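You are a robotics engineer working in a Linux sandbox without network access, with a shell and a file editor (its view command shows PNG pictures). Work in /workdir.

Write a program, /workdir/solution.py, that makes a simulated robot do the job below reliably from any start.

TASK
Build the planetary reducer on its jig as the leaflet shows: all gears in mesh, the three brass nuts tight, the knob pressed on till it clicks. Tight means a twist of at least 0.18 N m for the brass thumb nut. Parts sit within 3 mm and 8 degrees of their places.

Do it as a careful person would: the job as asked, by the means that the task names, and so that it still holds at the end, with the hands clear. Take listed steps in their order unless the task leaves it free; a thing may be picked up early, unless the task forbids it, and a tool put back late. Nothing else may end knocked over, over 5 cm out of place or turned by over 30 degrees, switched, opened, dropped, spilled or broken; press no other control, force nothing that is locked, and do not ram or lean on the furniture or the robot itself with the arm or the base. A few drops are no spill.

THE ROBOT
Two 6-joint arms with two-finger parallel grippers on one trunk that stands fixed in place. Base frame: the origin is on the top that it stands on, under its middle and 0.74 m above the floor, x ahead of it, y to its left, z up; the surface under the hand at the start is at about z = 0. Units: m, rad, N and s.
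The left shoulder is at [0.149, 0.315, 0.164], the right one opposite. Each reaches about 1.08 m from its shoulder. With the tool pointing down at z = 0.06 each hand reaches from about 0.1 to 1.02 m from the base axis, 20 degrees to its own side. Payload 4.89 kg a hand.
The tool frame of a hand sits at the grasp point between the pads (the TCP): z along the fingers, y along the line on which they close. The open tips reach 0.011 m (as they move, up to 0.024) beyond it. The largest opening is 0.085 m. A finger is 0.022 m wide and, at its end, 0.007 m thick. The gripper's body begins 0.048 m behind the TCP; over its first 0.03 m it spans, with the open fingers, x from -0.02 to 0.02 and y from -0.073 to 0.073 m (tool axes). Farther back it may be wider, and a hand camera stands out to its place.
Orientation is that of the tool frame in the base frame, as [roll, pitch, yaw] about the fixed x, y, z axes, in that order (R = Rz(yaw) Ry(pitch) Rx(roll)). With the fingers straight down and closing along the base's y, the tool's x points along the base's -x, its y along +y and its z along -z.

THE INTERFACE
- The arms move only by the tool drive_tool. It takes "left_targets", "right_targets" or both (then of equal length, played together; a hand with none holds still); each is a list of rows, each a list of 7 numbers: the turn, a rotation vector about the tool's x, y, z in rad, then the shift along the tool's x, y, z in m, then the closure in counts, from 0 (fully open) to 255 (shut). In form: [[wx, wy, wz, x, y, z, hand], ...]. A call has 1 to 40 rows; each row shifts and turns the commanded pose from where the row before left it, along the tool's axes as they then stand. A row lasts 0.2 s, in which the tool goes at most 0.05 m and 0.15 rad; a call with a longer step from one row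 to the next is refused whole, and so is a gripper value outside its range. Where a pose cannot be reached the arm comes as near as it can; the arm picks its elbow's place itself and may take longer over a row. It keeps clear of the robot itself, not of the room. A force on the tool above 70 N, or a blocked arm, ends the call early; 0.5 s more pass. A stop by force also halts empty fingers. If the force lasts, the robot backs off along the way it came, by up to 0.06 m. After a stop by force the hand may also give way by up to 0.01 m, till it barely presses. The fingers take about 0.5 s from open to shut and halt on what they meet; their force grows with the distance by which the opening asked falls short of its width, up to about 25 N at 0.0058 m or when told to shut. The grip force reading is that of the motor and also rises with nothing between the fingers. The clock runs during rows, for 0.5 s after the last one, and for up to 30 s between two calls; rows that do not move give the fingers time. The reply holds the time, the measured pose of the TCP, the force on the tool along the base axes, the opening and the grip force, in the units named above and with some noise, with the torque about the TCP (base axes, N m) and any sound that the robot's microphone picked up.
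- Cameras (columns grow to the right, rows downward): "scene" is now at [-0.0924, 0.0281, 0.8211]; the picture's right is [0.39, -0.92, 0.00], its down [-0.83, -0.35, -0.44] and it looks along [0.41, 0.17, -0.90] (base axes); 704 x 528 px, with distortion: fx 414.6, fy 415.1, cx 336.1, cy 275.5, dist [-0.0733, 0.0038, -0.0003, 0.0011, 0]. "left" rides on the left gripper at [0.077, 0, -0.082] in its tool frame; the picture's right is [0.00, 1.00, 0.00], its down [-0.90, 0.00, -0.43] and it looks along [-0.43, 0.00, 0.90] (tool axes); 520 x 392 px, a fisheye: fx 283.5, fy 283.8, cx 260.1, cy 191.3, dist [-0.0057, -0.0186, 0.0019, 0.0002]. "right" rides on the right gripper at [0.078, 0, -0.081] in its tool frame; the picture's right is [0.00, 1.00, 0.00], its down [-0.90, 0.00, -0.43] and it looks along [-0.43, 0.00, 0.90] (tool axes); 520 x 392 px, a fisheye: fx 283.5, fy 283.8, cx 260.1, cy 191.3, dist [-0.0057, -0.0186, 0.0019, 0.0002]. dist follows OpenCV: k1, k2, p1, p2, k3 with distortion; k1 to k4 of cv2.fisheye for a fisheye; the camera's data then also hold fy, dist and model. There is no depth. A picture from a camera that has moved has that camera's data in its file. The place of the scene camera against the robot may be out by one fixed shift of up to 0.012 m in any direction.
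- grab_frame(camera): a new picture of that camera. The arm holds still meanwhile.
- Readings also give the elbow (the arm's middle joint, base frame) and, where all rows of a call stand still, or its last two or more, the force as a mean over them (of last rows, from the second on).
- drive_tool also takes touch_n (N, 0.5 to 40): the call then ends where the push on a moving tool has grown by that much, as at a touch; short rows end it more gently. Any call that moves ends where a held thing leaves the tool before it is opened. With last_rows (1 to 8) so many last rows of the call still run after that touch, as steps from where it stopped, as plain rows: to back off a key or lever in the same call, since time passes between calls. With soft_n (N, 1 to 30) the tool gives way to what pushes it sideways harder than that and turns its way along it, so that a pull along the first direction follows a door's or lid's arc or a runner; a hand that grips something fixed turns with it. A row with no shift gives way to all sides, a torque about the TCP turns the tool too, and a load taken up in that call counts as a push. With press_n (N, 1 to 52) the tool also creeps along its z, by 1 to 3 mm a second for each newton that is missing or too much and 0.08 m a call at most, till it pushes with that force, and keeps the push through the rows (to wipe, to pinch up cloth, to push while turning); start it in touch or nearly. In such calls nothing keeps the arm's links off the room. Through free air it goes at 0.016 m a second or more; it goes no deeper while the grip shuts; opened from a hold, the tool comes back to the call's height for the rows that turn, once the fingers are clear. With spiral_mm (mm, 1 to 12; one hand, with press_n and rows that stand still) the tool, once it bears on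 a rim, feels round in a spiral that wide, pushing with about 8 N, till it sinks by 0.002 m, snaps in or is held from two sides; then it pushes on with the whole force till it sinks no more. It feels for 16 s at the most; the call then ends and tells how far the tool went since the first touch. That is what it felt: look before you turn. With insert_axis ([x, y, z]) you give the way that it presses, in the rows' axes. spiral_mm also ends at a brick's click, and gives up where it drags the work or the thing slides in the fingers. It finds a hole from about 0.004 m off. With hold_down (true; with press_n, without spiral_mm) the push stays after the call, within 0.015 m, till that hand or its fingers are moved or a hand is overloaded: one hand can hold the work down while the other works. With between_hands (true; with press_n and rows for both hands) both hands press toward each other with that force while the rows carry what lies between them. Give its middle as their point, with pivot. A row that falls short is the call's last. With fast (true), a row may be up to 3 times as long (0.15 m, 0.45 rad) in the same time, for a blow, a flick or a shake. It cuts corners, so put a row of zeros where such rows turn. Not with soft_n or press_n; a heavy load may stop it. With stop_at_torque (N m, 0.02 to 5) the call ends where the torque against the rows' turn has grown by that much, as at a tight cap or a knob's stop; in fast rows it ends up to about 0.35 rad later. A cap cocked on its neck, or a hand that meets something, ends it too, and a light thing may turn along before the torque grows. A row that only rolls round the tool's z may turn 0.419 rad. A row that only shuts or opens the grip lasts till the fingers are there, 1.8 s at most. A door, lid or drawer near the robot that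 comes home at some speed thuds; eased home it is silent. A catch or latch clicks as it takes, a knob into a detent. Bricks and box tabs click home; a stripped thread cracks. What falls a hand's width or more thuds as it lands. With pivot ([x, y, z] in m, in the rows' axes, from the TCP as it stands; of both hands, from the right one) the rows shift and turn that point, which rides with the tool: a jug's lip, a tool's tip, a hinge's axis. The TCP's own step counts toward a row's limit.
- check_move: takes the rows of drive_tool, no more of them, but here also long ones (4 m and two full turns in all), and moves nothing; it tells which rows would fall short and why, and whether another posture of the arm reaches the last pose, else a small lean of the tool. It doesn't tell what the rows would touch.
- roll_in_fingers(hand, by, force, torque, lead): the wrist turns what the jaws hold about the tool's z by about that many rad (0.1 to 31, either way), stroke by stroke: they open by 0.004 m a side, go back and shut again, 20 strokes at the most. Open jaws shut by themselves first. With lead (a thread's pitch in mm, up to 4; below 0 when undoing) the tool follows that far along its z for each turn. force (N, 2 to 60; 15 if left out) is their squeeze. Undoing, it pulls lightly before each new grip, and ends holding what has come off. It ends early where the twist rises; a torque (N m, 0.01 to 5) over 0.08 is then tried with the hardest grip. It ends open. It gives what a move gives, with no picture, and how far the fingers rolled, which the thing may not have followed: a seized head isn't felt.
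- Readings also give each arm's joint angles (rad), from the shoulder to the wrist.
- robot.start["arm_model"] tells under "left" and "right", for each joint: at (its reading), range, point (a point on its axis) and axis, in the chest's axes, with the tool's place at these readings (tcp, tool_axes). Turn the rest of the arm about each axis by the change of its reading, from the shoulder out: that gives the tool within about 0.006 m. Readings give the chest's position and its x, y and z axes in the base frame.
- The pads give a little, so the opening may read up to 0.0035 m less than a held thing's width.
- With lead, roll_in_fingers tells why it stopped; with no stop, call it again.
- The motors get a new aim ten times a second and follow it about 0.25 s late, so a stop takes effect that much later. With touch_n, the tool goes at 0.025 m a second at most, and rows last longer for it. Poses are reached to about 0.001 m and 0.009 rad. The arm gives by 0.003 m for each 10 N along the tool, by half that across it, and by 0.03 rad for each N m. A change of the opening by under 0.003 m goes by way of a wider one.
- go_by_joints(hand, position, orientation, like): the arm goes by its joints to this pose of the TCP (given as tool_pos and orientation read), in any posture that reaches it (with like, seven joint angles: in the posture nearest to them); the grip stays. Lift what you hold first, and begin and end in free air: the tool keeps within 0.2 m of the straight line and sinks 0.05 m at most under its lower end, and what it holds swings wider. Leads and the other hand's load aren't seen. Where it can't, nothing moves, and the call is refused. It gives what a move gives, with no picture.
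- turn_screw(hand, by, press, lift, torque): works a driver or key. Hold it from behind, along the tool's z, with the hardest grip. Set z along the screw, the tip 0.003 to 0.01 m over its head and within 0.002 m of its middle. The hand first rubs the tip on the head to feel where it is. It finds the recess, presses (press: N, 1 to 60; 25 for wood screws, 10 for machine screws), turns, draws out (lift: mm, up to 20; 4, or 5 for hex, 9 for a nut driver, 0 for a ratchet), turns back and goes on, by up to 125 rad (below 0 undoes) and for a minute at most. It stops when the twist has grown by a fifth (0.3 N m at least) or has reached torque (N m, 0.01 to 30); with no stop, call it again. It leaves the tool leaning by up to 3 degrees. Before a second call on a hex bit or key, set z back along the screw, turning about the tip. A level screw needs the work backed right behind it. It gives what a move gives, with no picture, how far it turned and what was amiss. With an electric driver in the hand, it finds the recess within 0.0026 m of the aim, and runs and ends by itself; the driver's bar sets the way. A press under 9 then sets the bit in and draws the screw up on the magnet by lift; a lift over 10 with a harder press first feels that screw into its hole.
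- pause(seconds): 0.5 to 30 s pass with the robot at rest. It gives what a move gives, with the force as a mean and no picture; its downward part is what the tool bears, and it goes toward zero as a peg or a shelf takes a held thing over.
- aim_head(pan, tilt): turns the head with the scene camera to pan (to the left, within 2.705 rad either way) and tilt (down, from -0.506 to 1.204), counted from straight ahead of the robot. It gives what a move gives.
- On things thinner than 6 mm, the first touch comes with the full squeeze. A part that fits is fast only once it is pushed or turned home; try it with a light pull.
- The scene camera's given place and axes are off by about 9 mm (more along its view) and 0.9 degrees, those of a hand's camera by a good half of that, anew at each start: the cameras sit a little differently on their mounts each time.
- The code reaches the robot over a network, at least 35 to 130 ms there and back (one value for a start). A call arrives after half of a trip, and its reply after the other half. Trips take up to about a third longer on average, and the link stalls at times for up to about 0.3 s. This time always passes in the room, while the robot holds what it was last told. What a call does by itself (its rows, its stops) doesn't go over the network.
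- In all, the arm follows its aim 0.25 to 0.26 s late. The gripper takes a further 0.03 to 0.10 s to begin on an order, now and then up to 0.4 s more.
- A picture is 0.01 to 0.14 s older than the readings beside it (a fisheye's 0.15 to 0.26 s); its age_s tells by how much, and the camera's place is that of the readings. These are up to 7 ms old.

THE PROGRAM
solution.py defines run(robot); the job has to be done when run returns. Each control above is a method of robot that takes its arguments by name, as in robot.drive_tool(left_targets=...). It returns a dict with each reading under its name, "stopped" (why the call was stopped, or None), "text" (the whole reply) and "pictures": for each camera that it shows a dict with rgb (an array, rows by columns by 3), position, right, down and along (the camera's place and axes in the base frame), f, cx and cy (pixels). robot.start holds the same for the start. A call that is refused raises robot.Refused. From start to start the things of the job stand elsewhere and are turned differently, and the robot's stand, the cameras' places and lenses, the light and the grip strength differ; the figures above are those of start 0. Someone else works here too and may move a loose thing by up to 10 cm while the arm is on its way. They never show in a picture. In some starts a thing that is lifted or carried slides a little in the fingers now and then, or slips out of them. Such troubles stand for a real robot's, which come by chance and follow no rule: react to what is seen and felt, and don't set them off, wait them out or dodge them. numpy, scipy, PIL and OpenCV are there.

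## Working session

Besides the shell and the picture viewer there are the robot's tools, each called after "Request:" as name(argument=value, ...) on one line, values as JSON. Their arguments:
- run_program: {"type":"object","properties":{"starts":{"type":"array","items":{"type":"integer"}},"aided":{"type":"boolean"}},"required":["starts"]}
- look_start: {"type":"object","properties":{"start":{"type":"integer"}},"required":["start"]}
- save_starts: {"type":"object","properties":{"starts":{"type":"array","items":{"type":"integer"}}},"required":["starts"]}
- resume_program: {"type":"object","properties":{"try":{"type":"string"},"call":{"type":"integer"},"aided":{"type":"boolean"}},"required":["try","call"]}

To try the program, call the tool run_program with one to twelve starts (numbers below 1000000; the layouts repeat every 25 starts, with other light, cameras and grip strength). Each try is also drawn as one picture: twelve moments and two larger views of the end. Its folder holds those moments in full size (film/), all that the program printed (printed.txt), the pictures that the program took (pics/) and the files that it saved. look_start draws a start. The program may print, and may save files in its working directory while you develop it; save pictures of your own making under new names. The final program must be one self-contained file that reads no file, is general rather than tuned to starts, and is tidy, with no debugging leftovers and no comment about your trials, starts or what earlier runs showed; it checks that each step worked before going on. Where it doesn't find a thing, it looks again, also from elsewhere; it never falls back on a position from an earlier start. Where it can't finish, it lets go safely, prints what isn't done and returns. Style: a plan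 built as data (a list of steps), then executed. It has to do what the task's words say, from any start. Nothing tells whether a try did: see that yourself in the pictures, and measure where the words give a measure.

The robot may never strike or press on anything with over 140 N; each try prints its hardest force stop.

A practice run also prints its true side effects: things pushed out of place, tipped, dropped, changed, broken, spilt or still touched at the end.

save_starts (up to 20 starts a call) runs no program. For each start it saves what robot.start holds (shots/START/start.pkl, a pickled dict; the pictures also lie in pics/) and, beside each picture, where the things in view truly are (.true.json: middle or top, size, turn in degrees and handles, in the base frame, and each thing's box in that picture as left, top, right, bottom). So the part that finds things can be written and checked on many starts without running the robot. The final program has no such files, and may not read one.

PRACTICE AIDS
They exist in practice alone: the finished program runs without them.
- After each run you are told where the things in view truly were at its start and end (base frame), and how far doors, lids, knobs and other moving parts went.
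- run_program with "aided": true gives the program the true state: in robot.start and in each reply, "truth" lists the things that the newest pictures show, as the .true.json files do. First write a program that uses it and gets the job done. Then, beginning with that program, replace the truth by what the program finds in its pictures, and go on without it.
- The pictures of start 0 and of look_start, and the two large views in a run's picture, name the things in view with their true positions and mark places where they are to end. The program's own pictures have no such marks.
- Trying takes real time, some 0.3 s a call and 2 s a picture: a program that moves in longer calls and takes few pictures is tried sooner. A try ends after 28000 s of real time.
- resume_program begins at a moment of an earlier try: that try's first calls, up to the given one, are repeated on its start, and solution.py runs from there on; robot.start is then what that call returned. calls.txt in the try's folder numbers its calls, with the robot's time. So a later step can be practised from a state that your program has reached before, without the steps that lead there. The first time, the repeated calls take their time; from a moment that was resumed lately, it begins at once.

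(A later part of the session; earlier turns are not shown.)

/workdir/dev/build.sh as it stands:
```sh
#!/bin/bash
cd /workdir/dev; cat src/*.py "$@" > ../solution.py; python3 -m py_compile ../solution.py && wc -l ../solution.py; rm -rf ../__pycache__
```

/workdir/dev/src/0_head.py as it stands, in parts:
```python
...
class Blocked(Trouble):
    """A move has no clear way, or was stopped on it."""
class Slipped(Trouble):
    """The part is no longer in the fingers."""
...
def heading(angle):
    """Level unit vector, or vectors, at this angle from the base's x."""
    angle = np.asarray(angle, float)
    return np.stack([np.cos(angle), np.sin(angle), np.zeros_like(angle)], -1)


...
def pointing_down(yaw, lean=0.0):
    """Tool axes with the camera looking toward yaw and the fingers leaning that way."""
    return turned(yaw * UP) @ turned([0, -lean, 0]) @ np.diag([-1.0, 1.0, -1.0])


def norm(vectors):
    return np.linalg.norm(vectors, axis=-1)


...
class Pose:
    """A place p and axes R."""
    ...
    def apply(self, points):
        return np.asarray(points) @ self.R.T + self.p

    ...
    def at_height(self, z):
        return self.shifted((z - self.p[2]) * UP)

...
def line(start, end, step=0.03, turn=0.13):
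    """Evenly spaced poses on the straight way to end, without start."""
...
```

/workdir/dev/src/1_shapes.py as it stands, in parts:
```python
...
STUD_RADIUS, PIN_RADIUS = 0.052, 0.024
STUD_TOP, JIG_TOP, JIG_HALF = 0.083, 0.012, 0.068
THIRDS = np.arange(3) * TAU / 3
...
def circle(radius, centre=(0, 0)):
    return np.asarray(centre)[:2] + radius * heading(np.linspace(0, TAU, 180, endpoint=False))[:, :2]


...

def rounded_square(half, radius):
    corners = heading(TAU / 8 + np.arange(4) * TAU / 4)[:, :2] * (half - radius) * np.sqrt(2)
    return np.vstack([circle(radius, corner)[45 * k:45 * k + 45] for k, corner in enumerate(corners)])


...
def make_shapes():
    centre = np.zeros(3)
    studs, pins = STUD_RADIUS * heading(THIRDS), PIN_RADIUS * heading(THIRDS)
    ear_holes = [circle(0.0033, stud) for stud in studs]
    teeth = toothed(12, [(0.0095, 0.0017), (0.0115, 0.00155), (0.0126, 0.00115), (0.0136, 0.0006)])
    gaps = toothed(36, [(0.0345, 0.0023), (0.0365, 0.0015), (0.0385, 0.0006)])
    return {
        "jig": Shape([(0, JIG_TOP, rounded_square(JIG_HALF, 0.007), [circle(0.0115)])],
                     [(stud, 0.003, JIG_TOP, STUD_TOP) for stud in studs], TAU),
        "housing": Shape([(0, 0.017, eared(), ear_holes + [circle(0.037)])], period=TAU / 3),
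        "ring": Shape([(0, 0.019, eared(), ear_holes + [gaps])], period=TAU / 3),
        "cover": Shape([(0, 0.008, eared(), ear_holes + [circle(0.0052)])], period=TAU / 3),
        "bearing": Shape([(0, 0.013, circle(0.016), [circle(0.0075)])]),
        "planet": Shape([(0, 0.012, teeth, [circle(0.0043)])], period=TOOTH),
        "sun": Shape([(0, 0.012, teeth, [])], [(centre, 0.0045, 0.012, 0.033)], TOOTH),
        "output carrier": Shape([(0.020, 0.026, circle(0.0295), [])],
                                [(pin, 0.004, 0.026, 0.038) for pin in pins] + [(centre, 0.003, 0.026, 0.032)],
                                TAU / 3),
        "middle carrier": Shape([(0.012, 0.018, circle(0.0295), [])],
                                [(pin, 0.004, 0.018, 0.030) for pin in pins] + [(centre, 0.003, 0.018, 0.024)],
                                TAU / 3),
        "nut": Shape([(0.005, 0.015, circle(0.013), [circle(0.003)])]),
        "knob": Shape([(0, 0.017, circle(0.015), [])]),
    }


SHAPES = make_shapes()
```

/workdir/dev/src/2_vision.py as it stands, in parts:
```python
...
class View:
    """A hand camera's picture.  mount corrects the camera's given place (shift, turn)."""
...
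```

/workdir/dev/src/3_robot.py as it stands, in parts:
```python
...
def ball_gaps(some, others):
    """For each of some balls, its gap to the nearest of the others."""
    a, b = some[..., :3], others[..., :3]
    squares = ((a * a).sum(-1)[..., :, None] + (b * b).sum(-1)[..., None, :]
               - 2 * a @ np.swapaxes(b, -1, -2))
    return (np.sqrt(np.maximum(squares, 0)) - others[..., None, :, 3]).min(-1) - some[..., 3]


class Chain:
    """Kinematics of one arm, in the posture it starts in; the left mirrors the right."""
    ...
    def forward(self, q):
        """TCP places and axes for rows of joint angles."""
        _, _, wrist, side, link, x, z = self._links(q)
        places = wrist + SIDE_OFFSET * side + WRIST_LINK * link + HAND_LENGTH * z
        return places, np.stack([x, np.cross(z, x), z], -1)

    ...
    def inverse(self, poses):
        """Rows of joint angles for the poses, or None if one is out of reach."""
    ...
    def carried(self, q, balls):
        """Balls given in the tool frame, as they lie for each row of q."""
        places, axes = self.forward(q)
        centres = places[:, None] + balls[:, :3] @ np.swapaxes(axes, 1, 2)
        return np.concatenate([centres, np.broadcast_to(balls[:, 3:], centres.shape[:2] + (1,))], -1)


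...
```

View /workdir/v/a.png

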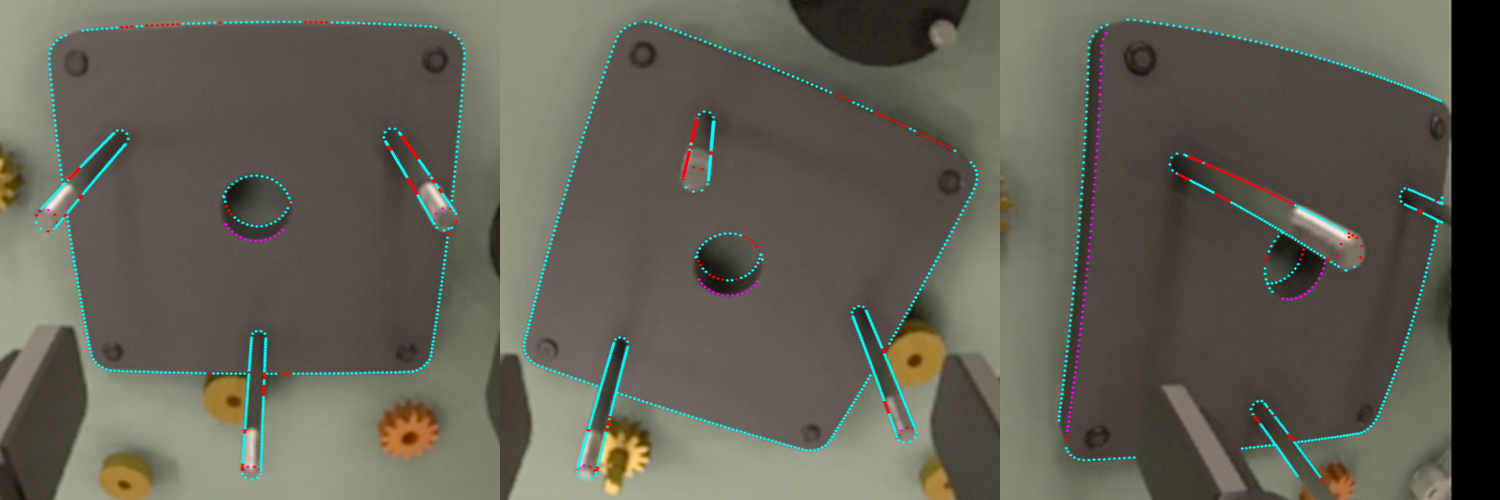

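```bash
cd /workdir/dev; python3 - <<'E'
import re
s=open('src/1_shapes.py').read()
s=s.replace("STUD_TOP, JIG_TOP, JIG_HALF = 0.083, 0.012, 0.068","STUD_TOP, JIG_TOP = 0.083, 0.012\nJIG_MIDDLE, JIG_HALF = np.array([0.0039, 0.0]), np.array([0.066, 0.068])")
s=s.replace("""def rounded_square(half, radius):
    corners = heading(TAU / 8 + np.arange(4) * TAU / 4)[:, :2] * (half - radius) * np.sqrt(2)
""","""def rounded_plate(middle, half, radius):
    corners = middle + np.array([[1, 1], [-1, 1], [-1, -1], [1, -1]]) * (half - radius)
""")
s=s.replace("rounded_square(JIG_HALF, 0.007), [circle(0.0115)]","rounded_plate(JIG_MIDDLE, JIG_HALF, 0.008), [circle(0.012)]").replace("(stud, 0.003, JIG_TOP","(stud, 0.0027, JIG_TOP")
open('src/1_shapes.py','w').write(s)
E
cat > src/4_bench.py <<'E'
# ---------------------------------------------------------------- the bench

@dataclass(eq=False)
class Part:
    """A loose part as last seen on the bench."""
    kind: str
    pose: Pose

    def columns(self):
        """Upright cylinders (x, y, radius, top) that hold it."""
        shape = SHAPES[self.kind]
        if shape.radius < STUD_RADIUS:
            return [(*self.pose.p[:2], shape.radius, shape.height)]
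        ears = self.pose.apply(STUD_RADIUS * heading(THIRDS))
        return [(*self.pose.p[:2], 0.044, shape.height)] + [(*ear[:2], 0.009, shape.height) for ear in ears]


class Bench:
    """What is known of the bench: where it is bare, its walls, the jig and the loose parts."""
    CELL = 0.002
    CORNER = np.array([-0.12, -0.6])
    GRID = np.stack(np.meshgrid(np.arange(-0.12, 0.9, CELL), np.arange(-0.6, 1.1, CELL), [0.0],
                                indexing="ij"), -1)[:, :, 0]
    LOW_THING, TALL_THING, LEAFLET_SLOPE = 0.05, 0.26, 1.7

    def __init__(self, walls):
        self.walls = walls
        self.bare = np.zeros(self.GRID.shape[:2], bool)
        self.parts = []
        self.jig = None
        self.stack_top = JIG_TOP
        self.update()

    def within(self, centre, radius):
        return norm(self.GRID[..., :2] - np.asarray(centre)[:2]) < radius

    def jig_gap(self, points):
        """Level distance from the jig's plate; below 0 over it."""
        beyond = np.abs(self.jig.inverse().apply(points)[..., :2] - JIG_MIDDLE) - JIG_HALF
        return norm(np.maximum(beyond, 0)) + np.minimum(beyond.max(-1), 0)

    def signed_distance(self, taken):
        inside, outside = (cv2.distanceTransform(m.astype(np.uint8), cv2.DIST_L2, 5) for m in (taken, ~taken))
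        return np.clip((outside - inside) * self.CELL, -1, 1)

    def update(self):
        """Whatever is neither bare bench nor a known thing counts as an obstacle."""
        for axis in (0, 1):
            wide = np.flatnonzero(self.bare.sum(1 - axis) * self.CELL > 0.08)
            if len(wide):
                self.walls[axis] = max(self.walls[axis], self.CORNER[axis] + wide[-1] * self.CELL - 0.02)
        for part in self.parts:
            shape = SHAPES[part.kind]
            self.bare |= self.within(part.pose.p, shape.radius + 0.004 + 0.4 * shape.height)
        if self.jig is not None:
            self.bare |= self.jig_gap(self.GRID) < 0.012
        unknown = cv2.morphologyEx((~self.bare).astype(np.uint8), cv2.MORPH_OPEN, np.ones((5, 5)))
        broad = cv2.morphologyEx(unknown, cv2.MORPH_OPEN, np.ones((55, 55)))
        if self.jig is not None:
            broad[self.GRID[..., 0] < self.jig.p[0]] = 0
        self.low, self.tall = self.signed_distance(unknown > 0), self.signed_distance(broad > 0)

    def gaps(self, balls, ignore=None):
        """Each ball's gap to the nearest thing.  Broad obstacles may lean back like the leaflet."""
        centres, z = balls[..., :3], balls[..., 2]
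        cells = np.clip(np.round((centres[..., :2] - self.CORNER) / self.CELL).astype(int),
                        0, np.array(self.bare.shape) - 1)
        low, tall = (field[cells[..., 0], cells[..., 1]] for field in (self.low, self.tall))
        gaps = [(self.walls - centres[..., :2]).min(-1), np.maximum(low, z - self.LOW_THING),
                np.maximum((z + self.LEAFLET_SLOPE * tall) / np.hypot(1, self.LEAFLET_SLOPE), z - self.TALL_THING)]
        columns = [column for part in self.parts if part is not ignore for column in part.columns()]
        if self.jig is not None:
            gaps.append(np.maximum(self.jig_gap(centres), z - JIG_TOP))
            columns += [(*stud[:2], 0.003, STUD_TOP) for stud in self.jig.apply(STUD_RADIUS * heading(THIRDS))]
            columns.append((*self.jig.p[:2], 0.06, self.stack_top))
        for x, y, radius, top in columns:
            aside, above = np.hypot(centres[..., 0] - x, centres[..., 1] - y) - radius, z - top
            gaps.append(np.where((aside > 0) & (above > 0), np.hypot(aside, above), np.maximum(aside, above)))
        return np.min(gaps, axis=0) - balls[..., 3]


E
cat > src/5_arm.py <<'E'
# ---------------------------------------------------------------- moving an arm

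ROBOT_GAP, TRAVEL_GAP = 0.012, 0.012
PARKED = [np.array([[pan, -0.2, 0.75, 0.55, TAU / 4, 0.0]]) for pan in (-0.4, 0.2, -1.0, -1.6, -2.2, -2.8)]


class Arm:
    """One arm: aim is the commanded pose of its TCP, at the measured one."""

    def __init__(self, robot, name):
        self.robot, self.name = robot, name
        self.chain = Chain(robot.start["arm_model"][name])
        self.other = self.bench = None
        self.mount, self.calibrated = np.zeros(6), False
        self.opening = OPEN
        self.cargo = np.zeros((0, 4))
        self.read(robot.start)
        self.aim = self.at

    def read(self, reply):
        def value(key):
            return np.array(reply[f"{self.name}_{key}"], float)

        self.at = Pose(value("tool_pos"), Rotation.from_euler("xyz", value("orientation")).as_matrix())
        self.q = np.delete(value("joint angles"), 2)[None]
        self.force, self.torque = value("wrist_force"), value("wrist_torque")
        self.width = float(value("grip_width"))
        self.said = reply["text"]

    def balls(self, q=None):
        return np.concatenate(self.chain.balls(self.q if q is None else q, self.width), 1)[0]

    def rows(self, poses):
        closure = float(np.clip(255 * (1 - self.opening / OPEN), 0, 255))
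        steps = [before.inverse() @ after for before, after in zip([self.aim] + poses, poses)]
        return [[*Rotation.from_matrix(s.R).as_rotvec().tolist(), *s.p.tolist(), closure] for s in steps]

    def play(self, poses, **options):
        """Drives through the poses, one a row; tells whether a touch or a twist ended it."""
        for first in range(0, len(poses), 40):
            batch = poses[first:first + 40]
            try:
                reply = self.robot.drive_tool(**{f"{self.name}_targets": self.rows(batch)}, **options)
            except self.robot.Refused as refusal:
                raise Blocked(f"a move was refused: {refusal}") from refusal
            self.read(reply)
            stop = reply["stopped"]
            self.aim = self.at if stop or "press_n" in options or "soft_n" in options else batch[-1]
            if stop and "left the tool" in stop:
                raise Slipped("the part slipped out of the fingers")
            if stop and ("passed its limit" in stop or "blocked" in stop or not options):
                raise Blocked(stop)
            if stop:
                return True
            if norm(self.at.p - self.aim.p) > 0.012:
                self.aim = self.at
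                raise Blocked("the arm fell short of its aim")
        return False

    def move(self, *goals, step=0.03, rest=0, **options):
        """Straight from goal to goal; rest adds rows that stand still."""
        poses = []
        for goal in goals:
            poses += line(poses[-1] if poses else self.aim, goal, step)
        return self.play(poses + poses[-1:] * rest, **options)

    def rest(self, rows=2, **options):
        return self.play([self.aim] * rows, **options)

    def set_opening(self, width):
        self.opening = width
        self.rest(1)

    def look(self):
        """A picture; the arm must have come to rest."""
        reply = self.robot.grab_frame(camera=self.name)
        balls = np.vstack([self.balls(), self.other.balls(), MAST])
        return View(reply["pictures"][self.name], self.mount, self.at, balls)

    def viewpoint(self, target, yaw, lean, distance, below_middle=0.0):
        """The pose from which the camera sees the target at this distance."""
        axes = pointing_down(yaw, lean)
        pitch = CAMERA_PITCH + below_middle
        sight = np.array([-np.sin(pitch), 0, np.cos(pitch)])
        return Pose(target - axes @ (distance * sight + CAMERA_IN_TOOL), axes)

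    def gaps(self, q, width=None, other_q=None, ignore=None):
        """Least gaps to the robot itself and to the things around, for each row of q."""
        inner, outer, hand = self.chain.balls(q, self.width if width is None else width)
        hand = np.concatenate([hand, self.chain.carried(q, self.cargo)], 1)
        moving = np.concatenate([inner[:, 4:], outer, hand], 1)
        own = [ball_gaps(moving, np.vstack([self.other.balls(other_q), MAST])),
               ball_gaps(hand, inner), ball_gaps(hand[:, 8:], outer[:, :14]), ball_gaps(outer[:, 14:], inner)]
        around = self.bench.gaps(moving[:, 3:], ignore)
        return np.concatenate(own, 1).min(1), around.min(1)

    def ways(self, goal):
        """Joint paths to the goal: up, across and down again, the simplest first."""
        def swing(start, end):
            places, axes = self.chain.forward(np.linspace(start, end, 20))
            turns = norm(Rotation.from_matrix(np.swapaxes(axes[:-1], 1, 2) @ axes[1:]).as_rotvec())
            rate = max(norm(np.diff(places, axis=0)).max() / 0.04, turns.max() / 0.135)
            return np.linspace(start, end, int(np.ceil(19 * rate)) + 2)[1:]

        chance = np.random.default_rng(0)
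        for height in (0.0, 0.09, 0.12, 0.15, 0.19, 0.25, 0.33) + (0.2, 0.35) * 15:
            start, end = (pose.at_height(max(pose.p[2], height)) for pose in (self.aim, goal))
            rise = self.chain.inverse([self.aim] + line(self.aim, start))
            fall = self.chain.inverse([end] + line(end, goal))
            if rise is None or fall is None:
                continue
            across = swing(rise[-1], fall[0])
            if height in (0.2, 0.35):
                via = (rise[-1] + fall[0]) / 2 + chance.normal(size=6) * [0.3, 0.3, 0.3, 0.3, 0.1, 0.5]
                via = np.clip(via, self.chain.low + 0.3, self.chain.high - 0.3)
                across = np.vstack([swing(rise[-1], via), swing(via, fall[0])])
            yield rise, across, fall

    def travel(self, goal, rest=0):
        """Goes to the goal by a way that keeps clear of everything."""
        for rise, across, fall in self.ways(goal):
            path = np.vstack([rise, across, fall])
            own, around = self.gaps(path)
            level = around[len(rise) - 1:len(rise) + len(across)]
            if (own.min() > min(ROBOT_GAP, own[0] - 0.002, own[-1] - 0.002) and level.min() > TRAVEL_GAP
                    and around.min() > min(TRAVEL_GAP, around[0] - 0.002, around[-1] - 0.002)):
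                lift = [rise[1:], rise[-1:]] if len(rise) > 1 else []
                drop = [fall] if len(fall) > 1 else []
                poses = self.chain.poses(np.vstack(lift + [across] + drop))
                self.play(poses + poses[-1:] * rest)
                return
        raise Blocked(f"the {self.name} arm has no clear way to {np.round(goal.p, 3)}")

    def parking_places(self):
        """Upright postures that are clear of the room; where it stands now comes first."""
        return [self.q] + [q for q in PARKED if self.gaps(q, other_q=PARKED[0])[1][0] > 0.03]

    def room_for(self, poses, width=None, ignore=None):
        """(gap to the robot, gap to things, posture of the other arm) for these poses, or None."""
        q = self.chain.inverse(poses)
        if q is None:
            return None
        best = None
        for parked in self.other.parking_places():
            own, around = (gap.min() for gap in self.gaps(q, width, parked, ignore))
            if around < 0:
                return None
            if best is None or own > best[0] + 0.01:
                best = own, around, parked
            if own > 0.05:
                break
        return best if best[0] > ROBOT_GAP else None

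    def park(self, q=PARKED[0]):
        if np.abs(q - self.q).max() > 0.05:
            self.travel(self.chain.poses(q)[0])

    def visit(self, poses):
        """Goes to the first of these poses that can be reached, and comes to rest there."""
        for pose in poses:
            room = self.room_for([pose])
            if room and room[1] > TRAVEL_GAP:
                self.make_room(room[2])
                try:
                    return self.travel(pose, rest=3)
                except Blocked:
                    continue
        raise Blocked(f"the {self.name} arm reaches none of the places to look from")

    def make_room(self, parked):
        """Has the other arm go to this posture, backing off first if it is in the way."""
        try:
            self.other.park(parked)
        except Blocked:
            self.park()
            self.other.park(parked)


E
cat > t_collect.py <<'E'
def run(robot):
    L,R=Arm(robot,'left'),Arm(robot,'right'); L.other,R.other=R,L
    b=np.vstack([L.balls(),R.balls()]); bench=Bench((b[:,:2]+b[:,3:]).max(0)+0.015); L.bench=R.bench=bench
    views=[]
    def shot(A,tag):
        v=A.look(); views.append((tag,A.name,v.picture,v.tool.p,v.tool.R,v.balls))
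    T={}
    def truth(r):
        for t in r.get('truth',[]): T[(t['name'],tuple(t['centre']))]=t
    shot(L,'start'); shot(R,'start')
    L.park()
    for y,lean in ((-0.33,0),(-0.13,0),(0.07,0),(0.27,0),(0.36,0.5)):
        try: R.visit([Pose(np.array([0.33,y,0.30]),pointing_down(TAU/4,lean))]); shot(R,'survey')
        except Trouble as e: print(y,e)
    for x,y,yaw,lean in ((0.3,0.2,2.6,0.2),(0.28,-0.1,2.8,0.2),(0.4,0.1,0,0)):
        try: R.visit([Pose(np.array([x,y,0.30]),pointing_down(yaw,lean))]); shot(R,'extra')
        except Trouble as e: print(y,e)
    pickle.dump(views,open('views.pkl','wb'))
import pickle
E
./build.sh t_collect.py
```

```text
790 ../solution.py
```

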